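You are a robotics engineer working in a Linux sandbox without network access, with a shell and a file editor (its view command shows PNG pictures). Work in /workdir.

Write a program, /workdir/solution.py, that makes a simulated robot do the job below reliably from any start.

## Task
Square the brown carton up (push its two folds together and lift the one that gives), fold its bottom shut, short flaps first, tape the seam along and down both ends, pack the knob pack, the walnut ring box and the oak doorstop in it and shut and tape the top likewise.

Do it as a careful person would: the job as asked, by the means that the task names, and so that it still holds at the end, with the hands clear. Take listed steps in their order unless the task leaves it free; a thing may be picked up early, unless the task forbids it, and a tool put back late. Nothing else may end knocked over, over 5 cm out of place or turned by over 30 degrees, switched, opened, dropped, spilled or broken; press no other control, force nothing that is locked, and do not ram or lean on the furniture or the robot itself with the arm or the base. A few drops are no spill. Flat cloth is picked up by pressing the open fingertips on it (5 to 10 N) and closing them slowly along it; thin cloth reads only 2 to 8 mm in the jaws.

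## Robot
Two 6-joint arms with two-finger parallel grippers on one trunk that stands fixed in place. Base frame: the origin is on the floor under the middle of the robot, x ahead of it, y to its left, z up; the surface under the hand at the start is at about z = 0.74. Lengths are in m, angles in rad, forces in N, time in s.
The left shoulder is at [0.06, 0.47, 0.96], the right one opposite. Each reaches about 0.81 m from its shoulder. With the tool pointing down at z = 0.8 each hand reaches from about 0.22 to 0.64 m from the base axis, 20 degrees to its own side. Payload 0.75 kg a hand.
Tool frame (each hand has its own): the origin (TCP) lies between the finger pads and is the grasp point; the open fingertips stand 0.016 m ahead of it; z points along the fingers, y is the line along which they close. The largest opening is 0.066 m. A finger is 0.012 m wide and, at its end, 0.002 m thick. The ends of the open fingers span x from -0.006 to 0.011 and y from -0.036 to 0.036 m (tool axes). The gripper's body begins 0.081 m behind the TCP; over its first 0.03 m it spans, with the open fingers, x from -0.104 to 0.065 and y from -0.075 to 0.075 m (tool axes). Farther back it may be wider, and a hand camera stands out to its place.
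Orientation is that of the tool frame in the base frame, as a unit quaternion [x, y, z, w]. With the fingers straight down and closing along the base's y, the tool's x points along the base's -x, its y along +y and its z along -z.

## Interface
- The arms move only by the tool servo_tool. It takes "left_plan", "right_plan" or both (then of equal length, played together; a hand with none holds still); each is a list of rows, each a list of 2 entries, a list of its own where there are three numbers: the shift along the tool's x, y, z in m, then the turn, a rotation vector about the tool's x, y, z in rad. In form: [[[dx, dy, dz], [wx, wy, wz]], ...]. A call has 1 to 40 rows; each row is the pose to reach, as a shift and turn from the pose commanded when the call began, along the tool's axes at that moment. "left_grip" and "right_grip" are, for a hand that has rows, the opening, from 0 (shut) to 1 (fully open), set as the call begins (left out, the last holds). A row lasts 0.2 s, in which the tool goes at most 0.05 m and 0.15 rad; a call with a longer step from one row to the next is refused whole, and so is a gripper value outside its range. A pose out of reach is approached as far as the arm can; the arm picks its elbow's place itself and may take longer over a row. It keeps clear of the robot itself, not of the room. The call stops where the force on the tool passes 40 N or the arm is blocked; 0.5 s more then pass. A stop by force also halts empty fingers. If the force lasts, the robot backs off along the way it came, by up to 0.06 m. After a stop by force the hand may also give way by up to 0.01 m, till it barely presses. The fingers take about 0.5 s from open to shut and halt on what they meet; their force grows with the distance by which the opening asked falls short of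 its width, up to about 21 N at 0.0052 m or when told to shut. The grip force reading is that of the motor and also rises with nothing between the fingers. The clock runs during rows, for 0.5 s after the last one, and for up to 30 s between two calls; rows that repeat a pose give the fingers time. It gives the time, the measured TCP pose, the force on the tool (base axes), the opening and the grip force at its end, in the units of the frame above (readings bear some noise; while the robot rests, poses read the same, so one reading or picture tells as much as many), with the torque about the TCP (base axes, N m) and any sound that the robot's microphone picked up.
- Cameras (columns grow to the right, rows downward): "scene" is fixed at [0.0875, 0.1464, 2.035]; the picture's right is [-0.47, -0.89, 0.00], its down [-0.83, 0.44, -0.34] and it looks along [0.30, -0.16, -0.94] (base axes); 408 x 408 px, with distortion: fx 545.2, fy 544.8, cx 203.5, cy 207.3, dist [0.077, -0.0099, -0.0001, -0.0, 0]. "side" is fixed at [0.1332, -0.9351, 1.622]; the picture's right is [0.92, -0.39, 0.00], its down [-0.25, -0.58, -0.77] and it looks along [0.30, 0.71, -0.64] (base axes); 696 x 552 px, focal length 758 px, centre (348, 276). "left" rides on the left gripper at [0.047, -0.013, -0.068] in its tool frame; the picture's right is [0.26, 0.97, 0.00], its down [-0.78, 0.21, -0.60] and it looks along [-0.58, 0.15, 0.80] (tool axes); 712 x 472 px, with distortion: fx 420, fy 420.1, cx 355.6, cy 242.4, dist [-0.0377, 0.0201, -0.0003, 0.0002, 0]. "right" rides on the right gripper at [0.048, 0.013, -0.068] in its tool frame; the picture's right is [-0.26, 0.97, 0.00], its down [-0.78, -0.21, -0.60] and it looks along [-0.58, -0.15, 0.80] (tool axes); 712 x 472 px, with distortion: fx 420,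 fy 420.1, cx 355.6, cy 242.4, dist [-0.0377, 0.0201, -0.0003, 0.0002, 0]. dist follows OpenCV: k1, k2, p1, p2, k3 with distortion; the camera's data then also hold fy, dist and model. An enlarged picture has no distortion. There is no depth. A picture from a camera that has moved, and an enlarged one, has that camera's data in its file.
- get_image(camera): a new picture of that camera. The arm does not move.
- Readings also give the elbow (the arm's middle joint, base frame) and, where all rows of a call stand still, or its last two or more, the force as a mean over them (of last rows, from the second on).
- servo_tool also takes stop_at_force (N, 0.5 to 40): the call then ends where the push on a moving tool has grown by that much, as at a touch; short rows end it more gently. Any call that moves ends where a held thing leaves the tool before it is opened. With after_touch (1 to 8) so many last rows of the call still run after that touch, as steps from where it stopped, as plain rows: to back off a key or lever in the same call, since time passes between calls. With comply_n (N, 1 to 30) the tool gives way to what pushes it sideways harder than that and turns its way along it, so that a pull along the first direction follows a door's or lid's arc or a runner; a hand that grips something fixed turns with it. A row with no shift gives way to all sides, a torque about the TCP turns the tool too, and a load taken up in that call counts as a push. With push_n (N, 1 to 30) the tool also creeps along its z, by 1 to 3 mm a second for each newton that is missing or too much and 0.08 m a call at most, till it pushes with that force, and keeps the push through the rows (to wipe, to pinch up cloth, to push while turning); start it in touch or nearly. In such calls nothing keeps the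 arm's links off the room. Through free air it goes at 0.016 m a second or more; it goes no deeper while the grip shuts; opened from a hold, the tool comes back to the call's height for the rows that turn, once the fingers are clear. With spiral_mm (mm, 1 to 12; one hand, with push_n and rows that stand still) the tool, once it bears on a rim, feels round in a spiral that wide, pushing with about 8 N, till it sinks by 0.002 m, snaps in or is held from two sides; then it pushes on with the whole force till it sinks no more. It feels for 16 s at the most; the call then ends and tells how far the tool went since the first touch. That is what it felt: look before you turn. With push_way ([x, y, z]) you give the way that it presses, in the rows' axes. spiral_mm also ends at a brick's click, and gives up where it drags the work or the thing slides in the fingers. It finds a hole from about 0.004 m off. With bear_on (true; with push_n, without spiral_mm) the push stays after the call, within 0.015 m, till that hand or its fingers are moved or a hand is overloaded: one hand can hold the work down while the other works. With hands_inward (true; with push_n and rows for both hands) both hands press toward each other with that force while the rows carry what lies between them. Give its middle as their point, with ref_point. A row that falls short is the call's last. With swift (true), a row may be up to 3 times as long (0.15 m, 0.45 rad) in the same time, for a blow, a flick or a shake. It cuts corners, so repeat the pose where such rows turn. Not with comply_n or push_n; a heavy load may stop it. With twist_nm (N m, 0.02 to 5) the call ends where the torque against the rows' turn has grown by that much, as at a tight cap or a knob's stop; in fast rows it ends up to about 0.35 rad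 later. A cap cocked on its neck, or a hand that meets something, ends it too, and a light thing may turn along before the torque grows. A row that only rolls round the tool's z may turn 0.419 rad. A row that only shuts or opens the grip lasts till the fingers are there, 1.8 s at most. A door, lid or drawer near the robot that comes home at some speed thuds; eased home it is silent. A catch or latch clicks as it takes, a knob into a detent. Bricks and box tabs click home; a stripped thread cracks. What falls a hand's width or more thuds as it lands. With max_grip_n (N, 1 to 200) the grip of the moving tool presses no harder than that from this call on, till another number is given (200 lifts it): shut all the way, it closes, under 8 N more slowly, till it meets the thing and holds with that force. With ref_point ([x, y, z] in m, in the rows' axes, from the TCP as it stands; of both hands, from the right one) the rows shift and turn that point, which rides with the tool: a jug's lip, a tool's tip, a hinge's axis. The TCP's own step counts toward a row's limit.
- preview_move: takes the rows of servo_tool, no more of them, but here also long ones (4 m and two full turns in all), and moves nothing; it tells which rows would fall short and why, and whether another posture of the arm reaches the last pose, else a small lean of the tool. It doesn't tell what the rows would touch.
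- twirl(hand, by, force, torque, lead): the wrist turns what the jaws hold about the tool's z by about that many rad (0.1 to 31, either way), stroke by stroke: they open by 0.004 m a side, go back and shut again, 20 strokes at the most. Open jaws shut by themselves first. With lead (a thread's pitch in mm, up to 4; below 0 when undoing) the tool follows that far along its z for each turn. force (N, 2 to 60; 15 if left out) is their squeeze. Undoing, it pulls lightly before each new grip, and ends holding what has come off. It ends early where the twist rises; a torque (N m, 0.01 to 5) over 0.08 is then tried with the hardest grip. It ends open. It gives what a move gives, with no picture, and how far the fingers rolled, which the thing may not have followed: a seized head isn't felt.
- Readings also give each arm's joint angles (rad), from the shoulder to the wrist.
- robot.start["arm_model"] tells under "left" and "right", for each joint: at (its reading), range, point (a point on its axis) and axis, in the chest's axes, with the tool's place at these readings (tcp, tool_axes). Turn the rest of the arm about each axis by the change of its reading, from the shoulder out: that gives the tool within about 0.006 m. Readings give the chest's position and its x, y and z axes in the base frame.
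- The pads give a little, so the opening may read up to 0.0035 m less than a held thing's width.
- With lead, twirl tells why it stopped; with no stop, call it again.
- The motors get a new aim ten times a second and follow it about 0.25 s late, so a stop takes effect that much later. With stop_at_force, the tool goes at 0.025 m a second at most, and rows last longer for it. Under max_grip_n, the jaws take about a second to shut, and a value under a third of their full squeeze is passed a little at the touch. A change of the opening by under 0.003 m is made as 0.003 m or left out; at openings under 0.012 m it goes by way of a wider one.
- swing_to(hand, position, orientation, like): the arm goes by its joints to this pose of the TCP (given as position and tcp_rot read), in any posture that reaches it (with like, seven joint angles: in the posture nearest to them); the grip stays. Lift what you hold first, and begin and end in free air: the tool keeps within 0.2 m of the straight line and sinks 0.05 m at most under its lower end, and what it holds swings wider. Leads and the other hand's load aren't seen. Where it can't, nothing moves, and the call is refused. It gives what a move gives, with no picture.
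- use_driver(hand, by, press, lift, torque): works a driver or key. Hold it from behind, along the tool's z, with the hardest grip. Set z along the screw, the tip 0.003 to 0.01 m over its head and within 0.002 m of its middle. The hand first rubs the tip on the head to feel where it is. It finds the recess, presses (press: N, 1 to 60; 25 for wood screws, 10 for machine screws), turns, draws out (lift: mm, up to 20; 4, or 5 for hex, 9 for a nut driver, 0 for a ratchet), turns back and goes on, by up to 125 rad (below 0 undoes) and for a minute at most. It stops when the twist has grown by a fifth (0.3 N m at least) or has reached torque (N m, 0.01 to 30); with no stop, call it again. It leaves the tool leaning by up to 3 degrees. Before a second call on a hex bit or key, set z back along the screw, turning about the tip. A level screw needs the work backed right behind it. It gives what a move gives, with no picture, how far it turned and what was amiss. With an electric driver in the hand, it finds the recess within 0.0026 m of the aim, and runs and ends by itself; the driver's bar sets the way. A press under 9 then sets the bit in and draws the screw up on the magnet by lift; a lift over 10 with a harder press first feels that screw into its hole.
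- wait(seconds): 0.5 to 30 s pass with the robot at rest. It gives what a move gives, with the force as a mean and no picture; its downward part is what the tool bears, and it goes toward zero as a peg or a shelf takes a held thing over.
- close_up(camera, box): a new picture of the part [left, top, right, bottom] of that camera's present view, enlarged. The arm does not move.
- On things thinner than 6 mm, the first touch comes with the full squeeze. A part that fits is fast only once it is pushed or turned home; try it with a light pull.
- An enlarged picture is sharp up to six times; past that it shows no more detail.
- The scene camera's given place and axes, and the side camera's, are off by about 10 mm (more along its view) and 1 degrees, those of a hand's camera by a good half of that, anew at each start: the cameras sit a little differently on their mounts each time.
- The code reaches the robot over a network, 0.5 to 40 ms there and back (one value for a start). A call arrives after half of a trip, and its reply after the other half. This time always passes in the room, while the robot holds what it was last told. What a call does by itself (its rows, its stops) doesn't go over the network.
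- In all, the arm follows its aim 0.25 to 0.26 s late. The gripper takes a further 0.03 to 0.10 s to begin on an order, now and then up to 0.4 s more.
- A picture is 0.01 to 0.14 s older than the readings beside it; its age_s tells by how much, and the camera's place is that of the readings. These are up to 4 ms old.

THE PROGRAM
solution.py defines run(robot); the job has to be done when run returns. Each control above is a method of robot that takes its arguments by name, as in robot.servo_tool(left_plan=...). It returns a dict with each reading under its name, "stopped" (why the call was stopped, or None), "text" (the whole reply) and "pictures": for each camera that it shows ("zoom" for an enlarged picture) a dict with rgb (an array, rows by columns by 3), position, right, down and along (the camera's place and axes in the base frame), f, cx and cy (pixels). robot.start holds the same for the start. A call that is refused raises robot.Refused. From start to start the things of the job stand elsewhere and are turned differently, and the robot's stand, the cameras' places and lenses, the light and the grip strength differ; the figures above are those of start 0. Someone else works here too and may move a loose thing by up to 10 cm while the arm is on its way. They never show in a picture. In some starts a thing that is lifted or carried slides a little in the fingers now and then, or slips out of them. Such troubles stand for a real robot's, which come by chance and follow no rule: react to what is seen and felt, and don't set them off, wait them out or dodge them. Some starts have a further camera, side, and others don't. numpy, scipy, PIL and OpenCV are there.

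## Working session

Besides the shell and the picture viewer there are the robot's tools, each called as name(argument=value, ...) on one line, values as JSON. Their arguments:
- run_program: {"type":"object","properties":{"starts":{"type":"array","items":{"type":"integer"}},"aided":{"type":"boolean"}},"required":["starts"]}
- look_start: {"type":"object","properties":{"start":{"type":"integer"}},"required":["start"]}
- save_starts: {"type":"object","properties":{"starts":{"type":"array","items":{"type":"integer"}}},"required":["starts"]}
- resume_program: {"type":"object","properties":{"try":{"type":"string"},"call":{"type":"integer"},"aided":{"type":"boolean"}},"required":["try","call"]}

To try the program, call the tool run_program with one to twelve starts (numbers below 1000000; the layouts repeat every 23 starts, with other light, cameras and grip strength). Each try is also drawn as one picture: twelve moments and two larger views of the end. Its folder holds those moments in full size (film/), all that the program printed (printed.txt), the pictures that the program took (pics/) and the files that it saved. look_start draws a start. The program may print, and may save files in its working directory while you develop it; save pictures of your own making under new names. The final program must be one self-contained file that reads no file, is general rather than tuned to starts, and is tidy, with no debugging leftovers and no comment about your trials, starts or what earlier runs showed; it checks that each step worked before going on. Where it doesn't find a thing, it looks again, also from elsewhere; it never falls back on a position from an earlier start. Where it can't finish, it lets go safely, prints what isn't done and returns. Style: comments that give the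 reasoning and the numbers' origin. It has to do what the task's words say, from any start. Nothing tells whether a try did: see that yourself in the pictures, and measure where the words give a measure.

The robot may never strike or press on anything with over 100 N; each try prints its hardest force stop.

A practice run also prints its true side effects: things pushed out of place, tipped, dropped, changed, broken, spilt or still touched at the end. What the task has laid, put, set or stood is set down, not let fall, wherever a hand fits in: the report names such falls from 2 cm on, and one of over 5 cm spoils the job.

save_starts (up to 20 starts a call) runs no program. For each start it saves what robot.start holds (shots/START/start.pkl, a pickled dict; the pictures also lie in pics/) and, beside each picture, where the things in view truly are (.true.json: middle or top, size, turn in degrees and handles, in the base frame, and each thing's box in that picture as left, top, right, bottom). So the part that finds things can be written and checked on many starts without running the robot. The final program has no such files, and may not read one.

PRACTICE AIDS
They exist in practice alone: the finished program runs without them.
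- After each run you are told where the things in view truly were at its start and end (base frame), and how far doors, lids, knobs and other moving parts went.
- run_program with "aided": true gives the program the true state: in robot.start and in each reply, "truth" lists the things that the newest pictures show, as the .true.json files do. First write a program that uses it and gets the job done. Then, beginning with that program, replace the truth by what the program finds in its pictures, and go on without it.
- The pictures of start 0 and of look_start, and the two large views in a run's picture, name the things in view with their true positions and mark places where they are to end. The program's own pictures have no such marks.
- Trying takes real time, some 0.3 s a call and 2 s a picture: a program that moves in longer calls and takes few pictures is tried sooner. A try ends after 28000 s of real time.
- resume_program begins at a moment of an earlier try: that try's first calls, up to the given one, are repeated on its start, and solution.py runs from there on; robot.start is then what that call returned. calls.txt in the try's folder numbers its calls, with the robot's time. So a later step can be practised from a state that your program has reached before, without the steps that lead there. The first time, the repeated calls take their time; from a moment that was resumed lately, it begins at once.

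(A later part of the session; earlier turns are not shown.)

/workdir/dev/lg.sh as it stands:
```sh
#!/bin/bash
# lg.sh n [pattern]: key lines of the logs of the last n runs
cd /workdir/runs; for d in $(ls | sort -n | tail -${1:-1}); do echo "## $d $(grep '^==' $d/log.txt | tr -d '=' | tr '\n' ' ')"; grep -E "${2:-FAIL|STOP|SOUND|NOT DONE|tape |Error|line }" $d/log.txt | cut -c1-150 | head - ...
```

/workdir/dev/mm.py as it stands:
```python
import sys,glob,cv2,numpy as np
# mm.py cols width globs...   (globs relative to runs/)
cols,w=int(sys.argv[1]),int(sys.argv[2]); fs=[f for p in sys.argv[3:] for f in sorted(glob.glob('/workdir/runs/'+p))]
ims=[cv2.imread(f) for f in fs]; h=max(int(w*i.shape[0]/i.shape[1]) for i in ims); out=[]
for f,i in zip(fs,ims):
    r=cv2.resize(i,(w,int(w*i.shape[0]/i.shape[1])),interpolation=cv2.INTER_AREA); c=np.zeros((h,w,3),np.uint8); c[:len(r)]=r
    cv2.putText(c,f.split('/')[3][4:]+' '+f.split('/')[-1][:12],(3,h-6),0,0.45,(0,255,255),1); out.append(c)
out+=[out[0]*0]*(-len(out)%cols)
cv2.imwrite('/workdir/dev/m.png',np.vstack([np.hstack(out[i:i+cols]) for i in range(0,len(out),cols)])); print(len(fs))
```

run_program(starts=[45,52,54,55,56,57,58,59,60,61,62,63], aided=true)

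```text
start 45: the program ran to its end; ended at 1484 s after 835 calls; force stops 0; side effects: none; picture: runs/101_start45/film.png
truly, at the start (base frame, m): brown carton middle [0.39, -0.124, 0.742], turned -98.0 degrees; knob pack middle [0.551, 0.024, 0.756], turned 0.0 degrees; brown carton inside top [0.349, -0.118, 0.808], turned -98.0 degrees; walnut ring box middle [0.576, 0.191, 0.759], turned -159.0 degrees; oak doorstop middle [0.368, 0.101, 0.757], turned -85.0 degrees; brown carton front bottom flap middle [0.31, -0.113, 0.742], turned to 0.0 degrees (shut 90.0, open 0.0); brown carton back bottom flap middle [0.292, -0.241, 0.75], turned to 0.0 degrees (shut 90.0, open 0.0); brown carton left bottom flap middle [0.318, -0.083, 0.748], turned to 0.0 degrees (shut 90.0, open 0.0); brown carton back wall middle [0.373, -0.253, 0.75], turned to 178.0 degrees (shut 90.0, open 0.0); brown carton left wall middle [0.395, -0.094, 0.748], turned to 2.0 degrees (shut 90.0, open 0.0); brown carton right bottom flap middle [0.292, -0.272, 0.744], turned to -0.0 degrees (shut 90.0, open 0.0); brown carton right wall middle [0.368, -0.283, 0.744], turned to 2.0 degrees (shut 90.0, open 0.0); brown carton left top flap middle [0.471, -0.105, 0.748], turned to 0.0 degrees (shut 90.0, open 0.0); brown carton front top flap middle [0.471, -0.135, 0.742], turned to 0.0 degrees (shut 90.0, open 0.0); brown carton back top flap middle [0.453, -0.264, 0.75], turned to 0.0 degrees (shut 90.0, open 0.0); brown carton right top flap middle [0.445, -0.293, 0.744], turned to -0.0 degrees (shut 90.0, open 0.0)
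truly, at the end (base frame, m): brown carton middle [0.325, -0.095, 0.79], turned 148.0 degrees; knob pack middle [0.406, -0.058, 0.763], turned 59.0 degrees; brown carton inside top [0.36, -0.039, 0.748], turned 148.0 degrees; walnut ring box middle [0.337, -0.061, 0.764], turned 57.0 degrees; oak doorstop middle [0.304, -0.01, 0.764], turned -122.0 degrees; red tape gun middle [0.46, -0.429, 0.769], turned 22.0 degrees
truly, parts that move: brown carton front bottom flap turns from 90 (shut) to 0 (open) degrees: 0 at the start, -1.5 to 90.5 on the way, 90 at the end; brown carton back bottom flap turns from 90 (shut) to 0 (open) degrees: 0 at the start, -1.6 to 90.4 on the way, 90 at the end; brown carton left bottom flap turns from 90 (shut) to 0 (open) degrees: 0 at the start, -11.6 to 148.2 on the way, 89.7 at the end; brown carton back wall turns from 90 (shut) to 0 (open) degrees: 178 at the start, 45 to 178 on the way, 92 at the end; brown carton left wall turns from 90 (shut) to 0 (open) degrees: 2 at the start, 2 to 135 on the way, 88 at the end; brown carton right bottom flap turns from 90 (shut) to 0 (open) degrees: -0 at the start, -10.6 to 147.1 on the way, 89.7 at the end; brown carton right wall turns from 90 (shut) to 0 (open) degrees: 2 at the start, 2 to 135 on the way, 88 at the end; brown carton left top flap turns from 90 (shut) to 0 (open) degrees: 0 at the start, 0 to 145.4 on the way, 90 at the end

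start 52: the program ran to its end; ended at 1639 s after 923 calls; force stops 0; side effects: none; picture: runs/101_start52/film.png
truly, at the start (base frame, m): brown carton middle [0.321, -0.143, 0.742], turned -101.0 degrees; knob pack middle [0.517, -0.065, 0.756], turned -52.0 degrees; brown carton inside top [0.28, -0.135, 0.808], turned -101.0 degrees; walnut ring box middle [0.358, 0.026, 0.759], turned 142.0 degrees; oak doorstop middle [0.488, 0.101, 0.757], turned -169.0 degrees; brown carton back top flap middle [0.376, -0.286, 0.75], turned to 0.0 degrees (shut 90.0, open 0.0); brown carton left wall middle [0.327, -0.114, 0.748], turned to 2.0 degrees (shut 90.0, open 0.0); brown carton left bottom flap middle [0.251, -0.099, 0.748], turned to 0.0 degrees (shut 90.0, open 0.0); brown carton back wall middle [0.297, -0.271, 0.75], turned to 178.0 degrees (shut 90.0, open 0.0); brown carton front top flap middle [0.401, -0.159, 0.742], turned to 0.0 degrees (shut 90.0, open 0.0); brown carton left top flap middle [0.403, -0.128, 0.748], turned to 0.0 degrees (shut 90.0, open 0.0); brown carton front bottom flap middle [0.241, -0.128, 0.742], turned to 0.0 degrees (shut 90.0, open 0.0); brown carton back bottom flap middle [0.217, -0.255, 0.75], turned to 0.0 degrees (shut 90.0, open 0.0); carton leaflet middle [0.706, -0.254, 0.873], turned -90.0 degrees; red tape gun middle [0.415, -0.544, 0.769], turned 15.0 degrees; drawer leaflet middle [0.711, 0.2, 0.873], turned 90.0 degrees
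truly, at the end (base frame, m): brown carton middle [0.33, -0.098, 0.79], turned 148.0 degrees; knob pack middle [0.416, -0.062, 0.763], turned 59.0 degrees; brown carton inside top [0.365, -0.041, 0.748], turned 148.0 degrees; walnut ring box middle [0.376, -0.013, 0.763], turned 59.0 degrees; oak doorstop middle [0.319, -0.003, 0.764], turned 54.0 degrees; red tape gun middle [0.414, -0.544, 0.769], turned 15.0 degrees
truly, parts that move: brown carton back top flap turns from 90 (shut) to 0 (open) degrees: 0 at the start, -3.4 to 90.4 on the way, 90.4 at the end; brown carton left wall turns from 90 (shut) to 0 (open) degrees: 2 at the start, 2 to 135 on the way, 88.3 at the end; brown carton left bottom flap turns from 90 (shut) to 0 (open) degrees: 0 at the start, -11.9 to 147.6 on the way, 89.7 at the end; brown carton back wall turns from 90 (shut) to 0 (open) degrees: 178 at the start, 45 to 178 on the way, 91.7 at the end; brown carton front top flap turns from 90 (shut) to 0 (open) degrees: 0 at the start, -1.4 to 90.4 on the way, 90.3 at the end; brown carton left top flap turns from 90 (shut) to 0 (open) degrees: 0 at the start, 0 to 145.4 on the way, 90.1 at the end; brown carton front bottom flap turns from 90 (shut) to 0 (open) degrees: 0 at the start, -1.5 to 90.5 on the way, 90 at the end; brown carton back bottom flap turns from 90 (shut) to 0 (open) degrees: 0 at the start, -2 to 90.4 on the way, 90 at the end

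start 54: the program ran to its end; ended at 1461 s after 784 calls; force stops 0; side effects: none; picture: runs/101_start54/film.png
truly, at the start (base frame, m): brown carton middle [0.353, -0.218, 0.742], turned -78.0 degrees; knob pack middle [0.548, -0.03, 0.756], turned -77.0 degrees; brown carton inside top [0.312, -0.227, 0.808], turned -78.0 degrees; walnut ring box middle [0.552, 0.094, 0.759], turned -135.0 degrees; oak doorstop middle [0.367, 0.046, 0.757], turned 115.0 degrees; brown carton back wall middle [0.381, -0.345, 0.75], turned to 178.0 degrees (shut 90.0, open 0.0); brown carton back bottom flap middle [0.302, -0.363, 0.75], turned to 0.0 degrees (shut 90.0, open 0.0); brown carton right wall middle [0.388, -0.375, 0.744], turned to 2.0 degrees (shut 90.0, open 0.0); brown carton back top flap middle [0.461, -0.328, 0.75], turned to 0.0 degrees (shut 90.0, open 0.0); brown carton right bottom flap middle [0.312, -0.391, 0.744], turned to -0.0 degrees (shut 90.0, open 0.0); red tape gun middle [0.426, -0.504, 0.769], turned 10.0 degrees; brown carton left wall middle [0.347, -0.189, 0.748], turned to 2.0 degrees (shut 90.0, open 0.0); brown carton front bottom flap middle [0.274, -0.236, 0.742], turned to 0.0 degrees (shut 90.0, open 0.0); brown carton front top flap middle [0.433, -0.201, 0.742], turned to 0.0 degrees (shut 90.0, open 0.0); brown carton left bottom flap middle [0.271, -0.205, 0.748], turned to 0.0 degrees (shut 90.0, open 0.0); brown carton left top flap middle [0.423, -0.172, 0.748], turned to 0.0 degrees (shut 90.0, open 0.0)
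truly, at the end (base frame, m): brown carton middle [0.321, -0.096, 0.79], turned 146.0 degrees; knob pack middle [0.409, -0.062, 0.763], turned -122.0 degrees; brown carton inside top [0.358, -0.041, 0.748], turned 146.0 degrees; walnut ring box middle [0.337, -0.064, 0.764], turned 146.0 degrees; oak doorstop middle [0.313, -0.004, 0.764], turned 55.0 degrees; red tape gun middle [0.424, -0.507, 0.769], turned 10.0 degrees
truly, parts that move: brown carton back wall turns from 90 (shut) to 0 (open) degrees: 178 at the start, 45 to 178 on the way, 93 at the end; brown carton back bottom flap turns from 90 (shut) to 0 (open) degrees: 0 at the start, 0 to 90.4 on the way, 90 at the end; brown carton right wall turns from 90 (shut) to 0 (open) degrees: 2 at the start, 2 to 135 on the way, 87 at the end; brown carton back top flap turns from 90 (shut) to 0 (open) degrees: 0 at the start, -1.3 to 90.4 on the way, 90.4 at the end; brown carton right bottom flap turns from 90 (shut) to 0 (open) degrees: -0 at the start, -10.1 to 147.8 on the way, 89.7 at the end; brown carton left wall turns from 90 (shut) to 0 (open) degrees: 2 at the start, 2 to 135 on the way, 87 at the end; brown carton front bottom flap turns from 90 (shut) to 0 (open) degrees: 0 at the start, 0 to 90.4 on the way, 90 at the end; brown carton front top flap turns from 90 (shut) to 0 (open) degrees: 0 at the start, -2.1 to 90.4 on the way, 90.2 at the end

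start 55: the program ran to its end; ended at 2057 s after 1207 calls; force stops 0; side effects: none; picture: runs/101_start55/film.png
truly, at the start (base frame, m): knob pack middle [0.423, -0.036, 0.756], turned 14.0 degrees; brown carton inside top [0.44, -0.207, 0.808], turned -128.0 degrees; walnut ring box middle [0.398, 0.048, 0.759], turned -91.0 degrees; oak doorstop middle [0.503, 0.094, 0.757], turned 129.0 degrees; brown carton back bottom flap middle [0.329, -0.286, 0.75], turned to 0.0 degrees (shut 90.0, open 0.0); brown carton right bottom flap middle [0.314, -0.312, 0.744], turned to -0.0 degrees (shut 90.0, open 0.0); brown carton back wall middle [0.394, -0.336, 0.75], turned to 178.0 degrees (shut 90.0, open 0.0); brown carton front bottom flap middle [0.409, -0.183, 0.742], turned to 0.0 degrees (shut 90.0, open 0.0); brown carton left bottom flap middle [0.43, -0.162, 0.748], turned to 0.0 degrees (shut 90.0, open 0.0); brown carton right wall middle [0.375, -0.36, 0.744], turned to 2.0 degrees (shut 90.0, open 0.0); brown carton left wall middle [0.492, -0.209, 0.748], turned to 2.0 degrees (shut 90.0, open 0.0); brown carton back top flap middle [0.458, -0.386, 0.75], turned to 0.0 degrees (shut 90.0, open 0.0); brown carton right top flap middle [0.436, -0.407, 0.744], turned to -0.0 degrees (shut 90.0, open 0.0); brown carton front top flap middle [0.537, -0.283, 0.742], turned to 0.0 degrees (shut 90.0, open 0.0); brown carton left top flap middle [0.553, -0.257, 0.748], turned to 0.0 degrees (shut 90.0, open 0.0); red tape gun middle [0.475, -0.539, 0.769], turned 11.0 degrees
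truly, at the end (base frame, m): brown carton middle [0.291, -0.035, 0.79], turned 90.0 degrees; knob pack middle [0.352, -0.08, 0.763], turned -2.0 degrees; brown carton inside top [0.358, -0.035, 0.748], turned 90.0 degrees; walnut ring box middle [0.391, -0.006, 0.774], turned -90.0 degrees; oak doorstop middle [0.348, 0.032, 0.764], turned 180.0 degrees; red tape gun middle [0.472, -0.538, 0.769], turned 10.0 degrees
truly, parts that move: brown carton back bottom flap turns from 90 (shut) to 0 (open) degrees: 0 at the start, 0 to 90.6 on the way, 90 at the end; brown carton right bottom flap turns from 90 (shut) to 0 (open) degrees: -0 at the start, -10.5 to 147.2 on the way, 89.6 at the end; brown carton back wall turns from 90 (shut) to 0 (open) degrees: 178 at the start, 45 to 178 on the way, 91.3 at the end; brown carton front bottom flap turns from 90 (shut) to 0 (open) degrees: 0 at the start, 0 to 91 on the way, 90 at the end; brown carton left bottom flap turns from 90 (shut) to 0 (open) degrees: 0 at the start, -12.9 to 147.5 on the way, 89.6 at the end; brown carton right wall turns from 90 (shut) to 0 (open) degrees: 2 at the start, 2 to 135 on the way, 88.7 at the end; brown carton left wall turns from 90 (shut) to 0 (open) degrees: 2 at the start, 2 to 135 on the way, 88.7 at the end; brown carton back top flap turns from 90 (shut) to 0 (open) degrees: 0 at the start, -1.6 to 4.5 on the way, 0.8 at the end

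start 56: the program ran to its end; ended at 1817 s after 992 calls; force stops 0; side effects: none; picture: runs/101_start56/film.png
truly, at the start (base frame, m): brown carton middle [0.455, -0.186, 0.742], turned -74.0 degrees; knob pack middle [0.524, 0.018, 0.756], turned 136.0 degrees; brown carton inside top [0.415, -0.198, 0.808], turned -74.0 degrees; walnut ring box middle [0.325, -0.009, 0.759], turned 9.0 degrees; oak doorstop middle [0.459, 0.124, 0.757], turned 167.0 degrees; brown carton back bottom flap middle [0.412, -0.333, 0.75], turned to 0.0 degrees (shut 90.0, open 0.0); brown carton back wall middle [0.491, -0.311, 0.75], turned to 178.0 degrees (shut 90.0, open 0.0); brown carton right bottom flap middle [0.424, -0.361, 0.744], turned to -0.0 degrees (shut 90.0, open 0.0); brown carton front bottom flap middle [0.377, -0.208, 0.742], turned to 0.0 degrees (shut 90.0, open 0.0); brown carton back top flap middle [0.569, -0.289, 0.75], turned to 0.0 degrees (shut 90.0, open 0.0); red tape gun middle [0.457, -0.491, 0.769], turned 5.0 degrees; brown carton right top flap middle [0.573, -0.319, 0.744], turned to -0.0 degrees (shut 90.0, open 0.0); brown carton left bottom flap middle [0.373, -0.178, 0.748], turned to 0.0 degrees (shut 90.0, open 0.0); brown carton left wall middle [0.447, -0.157, 0.748], turned to 2.0 degrees (shut 90.0, open 0.0); brown carton front top flap middle [0.533, -0.164, 0.742], turned to 0.0 degrees (shut 90.0, open 0.0); brown carton left top flap middle [0.522, -0.136, 0.748], turned to 0.0 degrees (shut 90.0, open 0.0)
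truly, at the end (base frame, m): brown carton middle [0.322, -0.1, 0.79], turned 145.0 degrees; knob pack middle [0.398, -0.087, 0.763], turned 55.0 degrees; brown carton inside top [0.36, -0.045, 0.748], turned 145.0 degrees; walnut ring box middle [0.338, -0.07, 0.764], turned 145.0 degrees; oak doorstop middle [0.308, -0.009, 0.764], turned -125.0 degrees; red tape gun middle [0.457, -0.491, 0.769], turned 4.0 degrees
truly, parts that move: brown carton back bottom flap turns from 90 (shut) to 0 (open) degrees: 0 at the start, -1.1 to 90.4 on the way, 90 at the end; brown carton back wall turns from 90 (shut) to 0 (open) degrees: 178 at the start, 45 to 178 on the way, 92.9 at the end; brown carton right bottom flap turns from 90 (shut) to 0 (open) degrees: -0 at the start, -9.5 to 141.6 on the way, 89.7 at the end; brown carton front bottom flap turns from 90 (shut) to 0 (open) degrees: 0 at the start, -0.9 to 90.4 on the way, 90 at the end; brown carton back top flap turns from 90 (shut) to 0 (open) degrees: 0 at the start, -1.1 to 90.4 on the way, 90.4 at the end; brown carton right top flap turns from 90 (shut) to 0 (open) degrees: -0 at the start, -0 to 142.2 on the way, 90 at the end; brown carton left bottom flap turns from 90 (shut) to 0 (open) degrees: 0 at the start, -13 to 147.3 on the way, 89.7 at the end; brown carton left wall turns from 90 (shut) to 0 (open) degrees: 2 at the start, 2 to 135 on the way, 87.1 at the end

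start 57: the program ran to its end; ended at 1449 s after 795 calls; force stops 0; side effects: none; picture: runs/101_start57/film.png
truly, at the start (base frame, m): brown carton middle [0.413, -0.073, 0.742], turned -68.0 degrees; knob pack middle [0.596, 0.124, 0.756], turned -99.0 degrees; brown carton inside top [0.374, -0.089, 0.808], turned -68.0 degrees; walnut ring box middle [0.349, 0.153, 0.759], turned 140.0 degrees; oak doorstop middle [0.467, 0.135, 0.757], turned -4.0 degrees; brown carton left bottom flap middle [0.33, -0.074, 0.748], turned to 0.0 degrees (shut 90.0, open 0.0); brown carton front bottom flap middle [0.337, -0.104, 0.742], turned to 0.0 degrees (shut 90.0, open 0.0); brown carton left wall middle [0.402, -0.045, 0.748], turned to 2.0 degrees (shut 90.0, open 0.0); brown carton back bottom flap middle [0.386, -0.224, 0.75], turned to 0.0 degrees (shut 90.0, open 0.0); brown carton back wall middle [0.461, -0.194, 0.75], turned to 178.0 degrees (shut 90.0, open 0.0); brown carton left top flap middle [0.473, -0.017, 0.748], turned to 0.0 degrees (shut 90.0, open 0.0); brown carton front top flap middle [0.488, -0.043, 0.742], turned to 0.0 degrees (shut 90.0, open 0.0); brown carton back top flap middle [0.537, -0.164, 0.75], turned to 0.0 degrees (shut 90.0, open 0.0); red tape gun middle [0.466, -0.434, 0.769], turned 25.0 degrees; carton leaflet middle [0.754, -0.147, 0.873], turned -88.0 degrees; drawer leaflet middle [0.761, 0.3, 0.873], turned 90.0 degrees
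truly, at the end (base frame, m): brown carton middle [0.324, -0.088, 0.79], turned 148.0 degrees; knob pack middle [0.401, -0.07, 0.763], turned -123.0 degrees; brown carton inside top [0.36, -0.031, 0.748], turned 148.0 degrees; walnut ring box middle [0.37, -0.003, 0.763], turned 146.0 degrees; oak doorstop middle [0.309, -0.006, 0.764], turned -119.0 degrees; red tape gun middle [0.464, -0.437, 0.769], turned 24.0 degrees
truly, parts that move: brown carton left bottom flap turns from 90 (shut) to 0 (open) degrees: 0 at the start, -12 to 147.8 on the way, 89.7 at the end; brown carton front bottom flap turns from 90 (shut) to 0 (open) degrees: 0 at the start, 0 to 90.4 on the way, 90 at the end; brown carton left wall turns from 90 (shut) to 0 (open) degrees: 2 at the start, 2 to 135 on the way, 87 at the end; brown carton back bottom flap turns from 90 (shut) to 0 (open) degrees: 0 at the start, 0 to 90.4 on the way, 90 at the end; brown carton back wall turns from 90 (shut) to 0 (open) degrees: 178 at the start, 45 to 178 on the way, 93 at the end; brown carton left top flap turns from 90 (shut) to 0 (open) degrees: 0 at the start, 0 to 145.3 on the way, 90.1 at the end; brown carton front top flap turns from 90 (shut) to 0 (open) degrees: 0 at the start, -1.6 to 90.4 on the way, 90.2 at the end; brown carton back top flap turns from 90 (shut) to 0 (open) degrees: 0 at the start, -1.1 to 90.4 on the way, 90.4 at the end

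start 58: the program ran to its end; ended at 1501 s after 794 calls; force stops 0; side effects: none; picture: runs/101_start58/film.png
truly, at the start (base frame, m): brown carton middle [0.415, -0.146, 0.742], turned -78.0 degrees; knob pack middle [0.491, 0.047, 0.756], turned 176.0 degrees; brown carton inside top [0.373, -0.155, 0.808], turned -78.0 degrees; walnut ring box middle [0.545, 0.129, 0.759], turned -49.0 degrees; oak doorstop middle [0.336, 0.127, 0.757], turned 179.0 degrees; brown carton back bottom flap middle [0.362, -0.29, 0.75], turned to 0.0 degrees (shut 90.0, open 0.0); brown carton front bottom flap middle [0.335, -0.163, 0.742], turned to 0.0 degrees (shut 90.0, open 0.0); brown carton left bottom flap middle [0.333, -0.133, 0.748], turned to 0.0 degrees (shut 90.0, open 0.0); brown carton back wall middle [0.442, -0.273, 0.75], turned to 178.0 degrees (shut 90.0, open 0.0); brown carton left wall middle [0.408, -0.117, 0.748], turned to 2.0 degrees (shut 90.0, open 0.0); brown carton back top flap middle [0.521, -0.256, 0.75], turned to 0.0 degrees (shut 90.0, open 0.0); brown carton front top flap middle [0.494, -0.129, 0.742], turned to 0.0 degrees (shut 90.0, open 0.0); brown carton left top flap middle [0.484, -0.1, 0.748], turned to 0.0 degrees (shut 90.0, open 0.0); red tape gun middle [0.421, -0.497, 0.769], turned 10.0 degrees; carton leaflet middle [0.711, -0.205, 0.873], turned -88.0 degrees
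truly, at the end (base frame, m): brown carton middle [0.326, -0.096, 0.79], turned 146.0 degrees; knob pack middle [0.404, -0.077, 0.763], turned 57.0 degrees; brown carton inside top [0.363, -0.041, 0.748], turned 146.0 degrees; walnut ring box middle [0.342, -0.062, 0.764], turned -124.0 degrees; oak doorstop middle [0.321, -0.003, 0.764], turned 57.0 degrees; red tape gun middle [0.419, -0.5, 0.769], turned 9.0 degrees
truly, parts that move: brown carton back bottom flap turns from 90 (shut) to 0 (open) degrees: 0 at the start, -0.8 to 90.4 on the way, 90 at the end; brown carton front bottom flap turns from 90 (shut) to 0 (open) degrees: 0 at the start, -0.6 to 90.4 on the way, 90 at the end; brown carton left bottom flap turns from 90 (shut) to 0 (open) degrees: 0 at the start, -11.8 to 147.4 on the way, 89.7 at the end; brown carton back wall turns from 90 (shut) to 0 (open) degrees: 178 at the start, 45 to 178 on the way, 93 at the end; brown carton left wall turns from 90 (shut) to 0 (open) degrees: 2 at the start, 2 to 135 on the way, 87 at the end; brown carton back top flap turns from 90 (shut) to 0 (open) degrees: 0 at the start, -1.1 to 90.4 on the way, 90.4 at the end; brown carton front top flap turns from 90 (shut) to 0 (open) degrees: 0 at the start, -1.4 to 90.4 on the way, 90.3 at the end; brown carton left top flap turns from 90 (shut) to 0 (open) degrees: 0 at the start, 0 to 145.3 on the way, 90.1 at the end

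start 59: the program ran to its end; ended at 1497 s after 824 calls; force stops 0; side effects: none; picture: runs/101_start59/film.png
truly, at the start (base frame, m): brown carton middle [0.39, -0.09, 0.742], turned -90.0 degrees; knob pack middle [0.55, 0.005, 0.756], turned 97.0 degrees; brown carton inside top [0.348, -0.09, 0.808], turned -90.0 degrees; walnut ring box middle [0.393, 0.183, 0.759], turned 20.0 degrees; oak doorstop middle [0.466, 0.117, 0.757], turned 88.0 degrees; brown carton back wall middle [0.39, -0.22, 0.75], turned to 178.0 degrees (shut 90.0, open 0.0); brown carton back bottom flap middle [0.309, -0.22, 0.75], turned to 0.0 degrees (shut 90.0, open 0.0); brown carton right wall middle [0.39, -0.25, 0.744], turned to 2.0 degrees (shut 90.0, open 0.0); brown carton right bottom flap middle [0.312, -0.25, 0.744], turned to -0.0 degrees (shut 90.0, open 0.0); brown carton back top flap middle [0.471, -0.22, 0.75], turned to 0.0 degrees (shut 90.0, open 0.0); brown carton right top flap middle [0.467, -0.25, 0.744], turned to -0.0 degrees (shut 90.0, open 0.0); brown carton front bottom flap middle [0.309, -0.09, 0.742], turned to 0.0 degrees (shut 90.0, open 0.0); brown carton left wall middle [0.39, -0.06, 0.748], turned to 2.0 degrees (shut 90.0, open 0.0); brown carton left bottom flap middle [0.313, -0.06, 0.748], turned to 0.0 degrees (shut 90.0, open 0.0); brown carton front top flap middle [0.471, -0.09, 0.742], turned to 0.0 degrees (shut 90.0, open 0.0); brown carton left top flap middle [0.467, -0.06, 0.748], turned to 0.0 degrees (shut 90.0, open 0.0)
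truly, at the end (base frame, m): brown carton middle [0.327, -0.093, 0.79], turned 145.0 degrees; knob pack middle [0.414, -0.061, 0.763], turned -123.0 degrees; brown carton inside top [0.365, -0.038, 0.748], turned 145.0 degrees; walnut ring box middle [0.342, -0.063, 0.764], turned -124.0 degrees; oak doorstop middle [0.317, -0.004, 0.764], turned -125.0 degrees; red tape gun middle [0.431, -0.464, 0.769], turned 10.0 degrees
truly, parts that move: brown carton back wall turns from 90 (shut) to 0 (open) degrees: 178 at the start, 45 to 178 on the way, 92.2 at the end; brown carton back bottom flap turns from 90 (shut) to 0 (open) degrees: 0 at the start, -0.5 to 90.5 on the way, 90 at the end; brown carton right wall turns from 90 (shut) to 0 (open) degrees: 2 at the start, 2 to 135 on the way, 87.8 at the end; brown carton right bottom flap turns from 90 (shut) to 0 (open) degrees: -0 at the start, -12.9 to 148.1 on the way, 89.7 at the end; brown carton back top flap turns from 90 (shut) to 0 (open) degrees: 0 at the start, -2.3 to 90.4 on the way, 90.4 at the end; brown carton right top flap turns from 90 (shut) to 0 (open) degrees: -0 at the start, -0 to 142.2 on the way, 90 at the end; brown carton front bottom flap turns from 90 (shut) to 0 (open) degrees: 0 at the start, -0.5 to 90.6 on the way, 90 at the end; brown carton left wall turns from 90 (shut) to 0 (open) degrees: 2 at the start, 2 to 135 on the way, 87.8 at the end

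start 60: the program ran to its end; ended at 1562 s after 890 calls; force stops 0; side effects: none; picture: runs/101_start60/film.png
truly, at the start (base frame, m): brown carton middle [0.424, -0.128, 0.742], turned -81.0 degrees; knob pack middle [0.612, 0.048, 0.756], turned -90.0 degrees; brown carton inside top [0.382, -0.135, 0.808], turned -81.0 degrees; walnut ring box middle [0.373, 0.04, 0.759], turned -61.0 degrees; oak doorstop middle [0.467, 0.191, 0.757], turned 178.0 degrees; brown carton back wall middle [0.444, -0.257, 0.75], turned to 178.0 degrees (shut 90.0, open 0.0); brown carton back bottom flap middle [0.363, -0.269, 0.75], turned to 0.0 degrees (shut 90.0, open 0.0); brown carton right wall middle [0.448, -0.287, 0.744], turned to 2.0 degrees (shut 90.0, open 0.0); brown carton right bottom flap middle [0.372, -0.298, 0.744], turned to -0.0 degrees (shut 90.0, open 0.0); brown carton back top flap middle [0.524, -0.244, 0.75], turned to 0.0 degrees (shut 90.0, open 0.0); brown carton front bottom flap middle [0.343, -0.141, 0.742], turned to 0.0 degrees (shut 90.0, open 0.0); brown carton left wall middle [0.419, -0.099, 0.748], turned to 2.0 degrees (shut 90.0, open 0.0); brown carton right top flap middle [0.525, -0.274, 0.744], turned to -0.0 degrees (shut 90.0, open 0.0); brown carton left bottom flap middle [0.343, -0.11, 0.748], turned to 0.0 degrees (shut 90.0, open 0.0); brown carton front top flap middle [0.504, -0.116, 0.742], turned to 0.0 degrees (shut 90.0, open 0.0); brown carton left top flap middle [0.496, -0.087, 0.748], turned to 0.0 degrees (shut 90.0, open 0.0)
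truly, at the end (base frame, m): brown carton middle [0.323, -0.095, 0.79], turned 147.0 degrees; knob pack middle [0.398, -0.077, 0.763], turned 60.0 degrees; brown carton inside top [0.36, -0.039, 0.748], turned 147.0 degrees; walnut ring box middle [0.334, -0.064, 0.764], turned 149.0 degrees; oak doorstop middle [0.308, -0.012, 0.764], turned -122.0 degrees; red tape gun middle [0.497, -0.44, 0.769], turned 15.0 degrees
truly, parts that move: brown carton back wall turns from 90 (shut) to 0 (open) degrees: 178 at the start, 45 to 178 on the way, 92.9 at the end; brown carton back bottom flap turns from 90 (shut) to 0 (open) degrees: 0 at the start, 0 to 90.4 on the way, 90.1 at the end; brown carton right wall turns from 90 (shut) to 0 (open) degrees: 2 at the start, 2 to 135 on the way, 87.1 at the end; brown carton right bottom flap turns from 90 (shut) to 0 (open) degrees: -0 at the start, -11.9 to 147.4 on the way, 89.7 at the end; brown carton back top flap turns from 90 (shut) to 0 (open) degrees: 0 at the start, -0.7 to 90.4 on the way, 90.4 at the end; brown carton front bottom flap turns from 90 (shut) to 0 (open) degrees: 0 at the start, -3 to 90.4 on the way, 90.1 at the end; brown carton left wall turns from 90 (shut) to 0 (open) degrees: 2 at the start, 2 to 135 on the way, 87.1 at the end; brown carton right top flap turns from 90 (shut) to 0 (open) degrees: -0 at the start, -0 to 142.2 on the way, 90 at the end

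start 61: the program ran to its end; ended at 1508 s after 821 calls; force stops 0; side effects: none; picture: runs/101_start61/film.png
truly, at the start (base frame, m): brown carton middle [0.475, -0.118, 0.742], turned -103.0 degrees; knob pack middle [0.572, 0.123, 0.756], turned 60.0 degrees; brown carton inside top [0.434, -0.109, 0.808], turned -103.0 degrees; walnut ring box middle [0.322, 0.053, 0.759], turned 0.0 degrees; oak doorstop middle [0.476, 0.123, 0.757], turned -94.0 degrees; brown carton back bottom flap middle [0.368, -0.228, 0.75], turned to 0.0 degrees (shut 90.0, open 0.0); brown carton right bottom flap middle [0.365, -0.258, 0.744], turned to -0.0 degrees (shut 90.0, open 0.0); brown carton back wall middle [0.447, -0.245, 0.75], turned to 178.0 degrees (shut 90.0, open 0.0); brown carton right wall middle [0.44, -0.275, 0.744], turned to 2.0 degrees (shut 90.0, open 0.0); brown carton front bottom flap middle [0.396, -0.101, 0.742], turned to 0.0 degrees (shut 90.0, open 0.0); brown carton left bottom flap middle [0.406, -0.072, 0.748], turned to 0.0 degrees (shut 90.0, open 0.0); brown carton left wall middle [0.482, -0.089, 0.748], turned to 2.0 degrees (shut 90.0, open 0.0); brown carton back top flap middle [0.526, -0.263, 0.75], turned to 0.0 degrees (shut 90.0, open 0.0); brown carton front top flap middle [0.555, -0.136, 0.742], turned to 0.0 degrees (shut 90.0, open 0.0); brown carton left top flap middle [0.557, -0.106, 0.748], turned to 0.0 degrees (shut 90.0, open 0.0); red tape gun middle [0.466, -0.438, 0.769], turned 18.0 degrees
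truly, at the end (base frame, m): brown carton middle [0.328, -0.09, 0.79], turned 145.0 degrees; knob pack middle [0.405, -0.075, 0.763], turned -124.0 degrees; brown carton inside top [0.366, -0.035, 0.748], turned 145.0 degrees; walnut ring box middle [0.378, -0.007, 0.763], turned -36.0 degrees; oak doorstop middle [0.315, -0.004, 0.764], turned -122.0 degrees; red tape gun middle [0.464, -0.44, 0.769], turned 18.0 degrees
truly, parts that move: brown carton back bottom flap turns from 90 (shut) to 0 (open) degrees: 0 at the start, -0.6 to 90.4 on the way, 90 at the end; brown carton right bottom flap turns from 90 (shut) to 0 (open) degrees: -0 at the start, -10.6 to 147.4 on the way, 89.7 at the end; brown carton back wall turns from 90 (shut) to 0 (open) degrees: 178 at the start, 45 to 178 on the way, 93 at the end; brown carton right wall turns from 90 (shut) to 0 (open) degrees: 2 at the start, 2 to 135 on the way, 87 at the end; brown carton front bottom flap turns from 90 (shut) to 0 (open) degrees: 0 at the start, -0.2 to 90.4 on the way, 90 at the end; brown carton left bottom flap turns from 90 (shut) to 0 (open) degrees: 0 at the start, -12.2 to 147.8 on the way, 89.7 at the end; brown carton left wall turns from 90 (shut) to 0 (open) degrees: 2 at the start, 2 to 135 on the way, 87 at the end; brown carton back top flap turns from 90 (shut) to 0 (open) degrees: 0 at the start, -1.3 to 90.4 on the way, 90.4 at the end

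start 62: the program ran to its end; ended at 1555 s after 859 calls; force stops 0; side effects: none; picture: runs/101_start62/film.png
truly, at the start (base frame, m): brown carton middle [0.39, -0.19, 0.742], turned -90.0 degrees; knob pack middle [0.43, -0.012, 0.756], turned -11.0 degrees; brown carton inside top [0.348, -0.19, 0.808], turned -90.0 degrees; walnut ring box middle [0.325, -0.052, 0.759], turned 31.0 degrees; oak doorstop middle [0.307, 0.065, 0.757], turned 31.0 degrees; brown carton back bottom flap middle [0.309, -0.32, 0.75], turned to 0.0 degrees (shut 90.0, open 0.0); brown carton back wall middle [0.39, -0.32, 0.75], turned to 178.0 degrees (shut 90.0, open 0.0); brown carton right bottom flap middle [0.313, -0.35, 0.744], turned to -0.0 degrees (shut 90.0, open 0.0); brown carton right wall middle [0.39, -0.35, 0.744], turned to 2.0 degrees (shut 90.0, open 0.0); brown carton back top flap middle [0.471, -0.32, 0.75], turned to 0.0 degrees (shut 90.0, open 0.0); brown carton right top flap middle [0.467, -0.35, 0.744], turned to -0.0 degrees (shut 90.0, open 0.0); brown carton left bottom flap middle [0.313, -0.16, 0.748], turned to 0.0 degrees (shut 90.0, open 0.0); brown carton front bottom flap middle [0.309, -0.19, 0.742], turned to 0.0 degrees (shut 90.0, open 0.0); brown carton left wall middle [0.39, -0.16, 0.748], turned to 2.0 degrees (shut 90.0, open 0.0); red tape gun middle [0.434, -0.561, 0.769], turned 10.0 degrees; brown carton front top flap middle [0.471, -0.19, 0.742], turned to 0.0 degrees (shut 90.0, open 0.0)
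truly, at the end (base frame, m): brown carton middle [0.328, -0.084, 0.79], turned 146.0 degrees; knob pack middle [0.415, -0.051, 0.763], turned 58.0 degrees; brown carton inside top [0.366, -0.028, 0.748], turned 146.0 degrees; walnut ring box middle [0.379, 0.001, 0.763], turned 55.0 degrees; oak doorstop middle [0.323, 0.009, 0.764], turned 54.0 degrees; red tape gun middle [0.44, -0.565, 0.769], turned 10.0 degrees
truly, parts that move: brown carton back bottom flap turns from 90 (shut) to 0 (open) degrees: 0 at the start, 0 to 90.4 on the way, 90 at the end; brown carton back wall turns from 90 (shut) to 0 (open) degrees: 178 at the start, 45 to 178 on the way, 92 at the end; brown carton right bottom flap turns from 90 (shut) to 0 (open) degrees: -0 at the start, -11.1 to 148.2 on the way, 89.7 at the end; brown carton right wall turns from 90 (shut) to 0 (open) degrees: 2 at the start, 2 to 135.1 on the way, 88 at the end; brown carton back top flap turns from 90 (shut) to 0 (open) degrees: 0 at the start, -1.1 to 90.4 on the way, 90.4 at the end; brown carton right top flap turns from 90 (shut) to 0 (open) degrees: -0 at the start, -0 to 142.2 on the way, 90.1 at the end; brown carton left bottom flap turns from 90 (shut) to 0 (open) degrees: 0 at the start, -11.9 to 147.4 on the way, 89.7 at the end; brown carton front bottom flap turns from 90 (shut) to 0 (open) degrees: 0 at the start, 0 to 90.4 on the way, 90 at the end

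start 63: the program ran to its end; ended at 1451 s after 810 calls; force stops 0; side effects: none; picture: runs/101_start63/film.png
truly, at the start (base frame, m): brown carton middle [0.412, -0.168, 0.742], turned -92.0 degrees; knob pack middle [0.593, -0.142, 0.756], turned 108.0 degrees; brown carton inside top [0.37, -0.167, 0.808], turned -92.0 degrees; walnut ring box middle [0.308, 0.076, 0.759], turned 121.0 degrees; oak doorstop middle [0.498, 0.006, 0.757], turned -101.0 degrees; brown carton back bottom flap middle [0.325, -0.295, 0.75], turned to 0.0 degrees (shut 90.0, open 0.0); brown carton back wall middle [0.406, -0.298, 0.75], turned to 178.0 degrees (shut 90.0, open 0.0); brown carton front bottom flap middle [0.33, -0.165, 0.742], turned to 0.0 degrees (shut 90.0, open 0.0); brown carton back top flap middle [0.487, -0.302, 0.75], turned to 0.0 degrees (shut 90.0, open 0.0); brown carton left bottom flap middle [0.336, -0.135, 0.748], turned to 0.0 degrees (shut 90.0, open 0.0); brown carton left wall middle [0.413, -0.138, 0.748], turned to 2.0 degrees (shut 90.0, open 0.0); brown carton front top flap middle [0.493, -0.172, 0.742], turned to 0.0 degrees (shut 90.0, open 0.0); brown carton left top flap middle [0.49, -0.142, 0.748], turned to 0.0 degrees (shut 90.0, open 0.0); red tape gun middle [0.468, -0.485, 0.769], turned 0.0 degrees; carton leaflet middle [0.75, -0.25, 0.873], turned -89.0 degrees
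truly, at the end (base frame, m): brown carton middle [0.318, -0.098, 0.79], turned 144.0 degrees; knob pack middle [0.39, -0.082, 0.763], turned -126.0 degrees; brown carton inside top [0.357, -0.044, 0.748], turned 144.0 degrees; walnut ring box middle [0.37, -0.013, 0.763], turned 144.0 degrees; oak doorstop middle [0.305, -0.01, 0.764], turned 57.0 degrees; red tape gun middle [0.471, -0.483, 0.769], turned 4.0 degrees
truly, parts that move: brown carton back bottom flap turns from 90 (shut) to 0 (open) degrees: 0 at the start, 0 to 90.4 on the way, 90 at the end; brown carton back wall turns from 90 (shut) to 0 (open) degrees: 178 at the start, 45 to 178 on the way, 93 at the end; brown carton front bottom flap turns from 90 (shut) to 0 (open) degrees: 0 at the start, 0 to 90.4 on the way, 90 at the end; brown carton back top flap turns from 90 (shut) to 0 (open) degrees: 0 at the start, -1.7 to 90.4 on the way, 90.4 at the end; brown carton left bottom flap turns from 90 (shut) to 0 (open) degrees: 0 at the start, -10.4 to 147.5 on the way, 89.7 at the end; brown carton left wall turns from 90 (shut) to 0 (open) degrees: 2 at the start, 2 to 135 on the way, 87 at the end; brown carton front top flap turns from 90 (shut) to 0 (open) degrees: 0 at the start, -2.2 to 90.4 on the way, 90.2 at the end; brown carton left top flap turns from 90 (shut) to 0 (open) degrees: 0 at the start, 0 to 145.3 on the way, 90 at the end
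```

```bash
cd /workdir; dev/lg.sh 12 "FAIL|STOP|SOUND|NOT DONE|tape [01]|Error|line " 14 | sed 's/^## \(\S*\) .* \([a-z]* [0-9]*\) $/## \1 \2/'
```

```text
## 101_start45 top 834
446 tape 1.00 [60. 60.]
522 FAIL pack>pick : the knob pack is not held squarely
834 tape 1.00 [70. 70.]
## 101_start52 top 922
200 FAIL set_aside>set_down>settle>follow : the right arm does not reach [ 0.544 -0.236  0.759]
524 tape 1.00 [60. 40.]
666 STOP stopped in row 7 (right hand): the held thing left the tool; the commanded pose is now the measured one
666 FAIL pack>pick : stopped in row 7 (right hand): the held thing left the tool; the commanded pose is now the measured 
922 tape 1.00 [70. 70.]
## 101_start54 top 783
428 tape 1.00 [60. 60.]
783 tape 1.00 [70. 70.]
## 101_start55 ring 1043
463 tape 0.87 [10. 60.]
463 FAIL shut>check_tape : the tape does not run all along the seam and down both ends
632 tape 1.00 [10. 60.]
632 FAIL shut>check_tape : the tape does not run all along the seam and down both ends
792 tape 1.00 [60. 60.]
1094 FAIL shut>fold_short_flaps : the carton slid aside as the short flaps were folded
1131 FAIL shut>fold_short_flaps>fold_along : the flaps jam
1157 FAIL shut>fold_short_flaps>fold_along : the flaps jam
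1199 FAIL shut>fold_short_flaps>fold_along : the flaps jam
NOT DONE top
## 101_start56 top 991
190 FAIL set_aside>pick>close_in>plan>choose : there is no room for the knob pack
447 tape 1.00 [60. 60.]
502 FAIL set_aside>pick>close_in>plan>choose : there is no room for the knob pack
535 FAIL set_aside>pick>close_in>plan>choose : there is no room for the knob pack
563 FAIL set_aside>pick>close_in>plan>choose : there is no room for the knob pack
571 FAIL set_aside>pick>close_in>plan>choose : there is no room for the oak doorstop
576 FAIL set_aside>pick>close_in>plan>choose : there is no room for the knob pack
583 FAIL pack>pick>close_in>plan>choose>rearrange : the items cannot be put where they are needed
593 FAIL set_aside>pick>close_in>plan>choose : there is no room for the knob pack
686 FAIL set_aside>pick>close_in>plan>choose : there is no room for the oak doorstop
991 tape 1.00 [70. 70.]
## 101_start57 top 794
422 tape 1.00 [60. 60.]
794 tape 1.00 [70. 70.]
## 101_start58 top 793
421 tape 1.00 [55. 60.]
793 tape 1.00 [70. 70.]
## 101_start59 top 823
460 tape 1.00 [60. 55.]
823 tape 1.00 [70. 70.]
## 101_start60 top 889
423 tape 1.00 [60. 60.]
486 FAIL set_aside>pick>close_in>plan>choose : there is no room for the knob pack
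518 FAIL set_aside>pick>close_in>plan>choose : there is no room for the knob pack
535 STOP stopped in row 6 (left hand): the held thing left the tool; the commanded pose is now the measured one
535 FAIL set_aside>pick : stopped in row 6 (left hand): the held thing left the tool; the commanded pose is now the measured o
542 FAIL set_aside>pick>close_in>plan>choose : there is no room for the knob pack
889 tape 1.00 [70. 70.]
## 101_start61 top 820
428 tape 1.00 [60. 55.]
820 tape 1.00 [70. 70.]
## 101_start62 top 858
347 STOP stopped in row 11 (right hand): the held thing left the tool; the commanded pose is now the measured one
347 FAIL shut>take_gun>settle : stopped in row 11 (right hand): the held thing left the tool; the commanded pose is now the measured
518 tape 1.00 [55. 60.]
858 tape 1.00 [70. 70.]
## 101_start63 top 809
460 tape 1.00 [60. 55.]
809 tape 1.00 [70. 70.]
```

```bash
cd /workdir; awk '$1>=1000 && $1<=1135' runs/101_start55/log.txt | cut -c1-150 | grep -v " see " | head -50; awk '$1>=1020 && $1<=1043' runs/101_start55/trace.txt | cut -c1-170; python3 dev/mm.py 4 390 '101_start55/shot_109*' '101_start55/shot_113*' '101_start55/see_10[3-9]*'
```

```text
1000 stow : 361 -82 790 179 90 W 88.6 bb90 fb90 lb90 rb90 | l 1 1 2 w37 | r 2 0 3 w33
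1001 stow : 361 -82 790 179 90 W 88.6 bb90 fb90 lb90 rb90 | l 0 -1 -2 w37 | r 3 0 3 w33
1003 stow : 361 -82 790 179 90 W 88.6 bb90 fb90 lb90 rb90 | l 2 0 2 w37 | r 3 0 3 w33
1008 stow : 361 -82 790 179 90 W 88.6 bb90 fb90 lb90 rb90 | l -2 1 -2 w37 | r 3 0 3 w33
1010 packed : 361 -82 790 179 90 W 88.6 bb90 fb90 lb90 rb90 | l -4 6 12 w48 | r 3 0 3 w33
1021 hold seat [ 1  0 -2  0  0  0] 1.00 ['0.048', '0.053']
1024 hold seat [ 1  0 -2  0 -1  0] 0.64 ['0.048', '0.053']
1029 stow : 361 -82 790 179 90 W 88.6 bb90 fb90 lb90 rb90 | l 2 2 4 w48 | r 0 0 3 w53
1031 stow : 361 -82 790 179 90 W 88.6 bb90 fb90 lb90 rb90 | l 3 2 4 w48 | r 0 -2 1 w53
1035 stow : 361 -82 790 179 90 W 88.6 bb90 fb90 lb90 rb90 | l 3 2 4 w48 | r 2 0 1 w53
1040 stow : 369 -91 790 176 90 W 88.6 bb90 fb90 lb90 rb90 rt-8 | l 3 2 4 w48 | r 8 2 10 w53
1042 packed : 373 -105 790 173 90 W 88.6 bb90 fb90 lb90 rb90 | l 3 2 4 w48 | r -7 19 38 w64
1066 15 : 300 -38 790 91 90 W 88.6 bb90 fb90 lb90 rb90 lt13 rt12 | l -1 -2 2 w0 | r 0 0 2 w0
1071 35 : 295 -36 790 91 90 W 88.6 bb90 fb90 lb90 rb90 lt31 rt35 | l 2 0 1 w0 | r 2 0 3 w0
1076 60 : 294 -34 790 91 90 W 88.6 bb90 fb90 lb90 rb90 lt54 rt62 | l 4 3 2 w0 | r 3 -5 -2 w0
1080 85 : 294 -34 790 91 90 W 88.6 bb90 fb90 lb90 rb90 lt80 rt83 | l 3 0 3 w0 | r 2 -2 0 w0
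1084 110 : 294 -34 790 91 90 W 88.6 bb90 fb90 lb90 rb90 lt111 rt105 | l -1 -1 2 w0 | r -1 3 1 w0
1089 135 : 294 -33 790 91 90 W 88.6 bb90 fb90 lb90 rb90 lt138 rt117 | l -2 4 -5 w0 | r -2 2 0 w0
1090 155 : 294 -32 790 91 90 W 88.6 bb90 fb90 lb90 rb90 lt145 rt117 | l -2 13 -14 w0 | r -2 -8 -7 w0
1094 creased : 289 -16 790 92 90 W None  | l -1 2 6 w0 | r -2 -2 5 w0
1094 FAIL shut>fold_short_flaps : the carton slid aside as the short flaps were folded
1120 15 : 298 -31 790 91 90 W 88.7 bb90 fb90 lb90 rb90 lt88 rt70 | l 0 1 -1 w0 | r 0 0 0 w0
1122 35 : 298 -31 790 91 90 W 88.7 bb90 fb90 lb90 rb90 lt88 rt70 | l -1 0 1 w0 | r 1 0 1 w0
1123 60 : 298 -31 790 91 90 W 88.7 bb90 fb90 lb90 rb90 lt88 rt70 | l -2 -2 2 w0 | r 0 2 2 w0
1125 85 : 298 -32 790 91 90 W 88.7 bb90 fb90 lb90 rb90 lt88 rt81 | l -3 -2 2 w0 | r 0 0 0 w0
1126 110 : 298 -32 790 91 90 W 88.7 bb90 fb90 lb90 rb90 lt103 rt104 | l -3 -1 -1 w0 | r -2 1 -2 w0
1131 135 : 298 -32 790 91 90 W 88.7 bb90 fb90 lb90 rb90 lt133 rt118 | l -3 5 -7 w0 | r 0 0 2 w0
1131 FAIL shut>fold_short_flaps>fold_along : the flaps jam
1020 servo pick<pack r [582 -321 825] c[5 0 20] F[7 1 -2] w53 [box [566 -338 814] -37 t1]
1021 get_i hand_view<check_hold
1022 servo swing<approach r [360 -28 960] c[2 0 17] F[3 5 1] w53 [box [357 -49 953] -1 t1]
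1023 close zoom<close_view
1024 get_i hand_view<check_hold
1025 servo settle<pack r [362 -2 952] c[2 5 13] F[-4 -6 -2] w53 [box [359 -23 946] -1 t1]
1026 servo catch_up<settle r [364 2 950] c[2 6 13] F[-5 -6 -2] w53
1027 servo catch_up<settle r [364 4 952] c[0 5 13] F[-4 -5 -2] w53
1028 servo settle<pack r [366 6 920] c[-2 3 5] F[1 1 1] w53 [box [363 -15 911] -1 t0]
1029 servo catch_up<settle r [362 3 909] c[-2 3 9] F[2 2 1] w53 [box [359 -18 901] -1 t0]
1030 servo settle<pack r [359 29 854] c[2 8 13] F[-3 -6 0] w53 [box [356 9 847] 0 t1]
1031 servo catch_up<settle r [363 36 859] c[2 6 14] F[-4 -7 0] w53 [box [359 15 853] 0 t0]
1032 servo settle<pack r [363 38 841] c[-1 4 8] F[1 1 2] w53 [box [359 18 834] -1 t0]
1033 servo catch_up<settle r [359 34 831] c[0 5 12] F[1 4 1] w53 [box [355 14 824] -1 t0]
1034 servo catch_up<settle r [357 32 830] c[3 7 18] F[-3 -4 -1] w53
1035 servo catch_up<settle r [357 35 836] c[5 6 17] F[-4 -5 -1] w53
1036 servo settle<pack r [363 41 804] c[-1 -1 -2] F[-1 -2 10] w53 [box [360 21 797] -1 t1]
1037 servo catch_up<settle r [363 43 803] c[-4 -9 -19] F[-1 -2 21] w53
1038 servo catch_up<settle r [359 44 795] c[-3 -19 -28] F[-1 2 22] w54
1039 servo catch_up<settle r [346 37 775] c[11 -20 -18] F[1 5 18] w53 [pack [391 -16 773] 88 t67] [box [342 15 781] 0 t12] [doorstop [305 -26 764] -92 t0]
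1040 servo catch_up<settle r [352 32 775] c[17 -17 -9] F[-6 -1 14] w53
1041 servo grip<pack r [355 28 772] c[15 -13 -7] F[-6 -1 13] w63
1042 servo pack<<lambda> r [369 -46 938] c[4 0 19] F[5 6 1] w64 [carton [373 -105 790] 173 t90] [pack [423 -50 763] 81 t0] [box [355 -3 775] -6 t21] [doorstop [316 -41 76
1043 servo swing<park r [303 -606 1063] c[1 1 5] F[2 -1 2] w64
14
```

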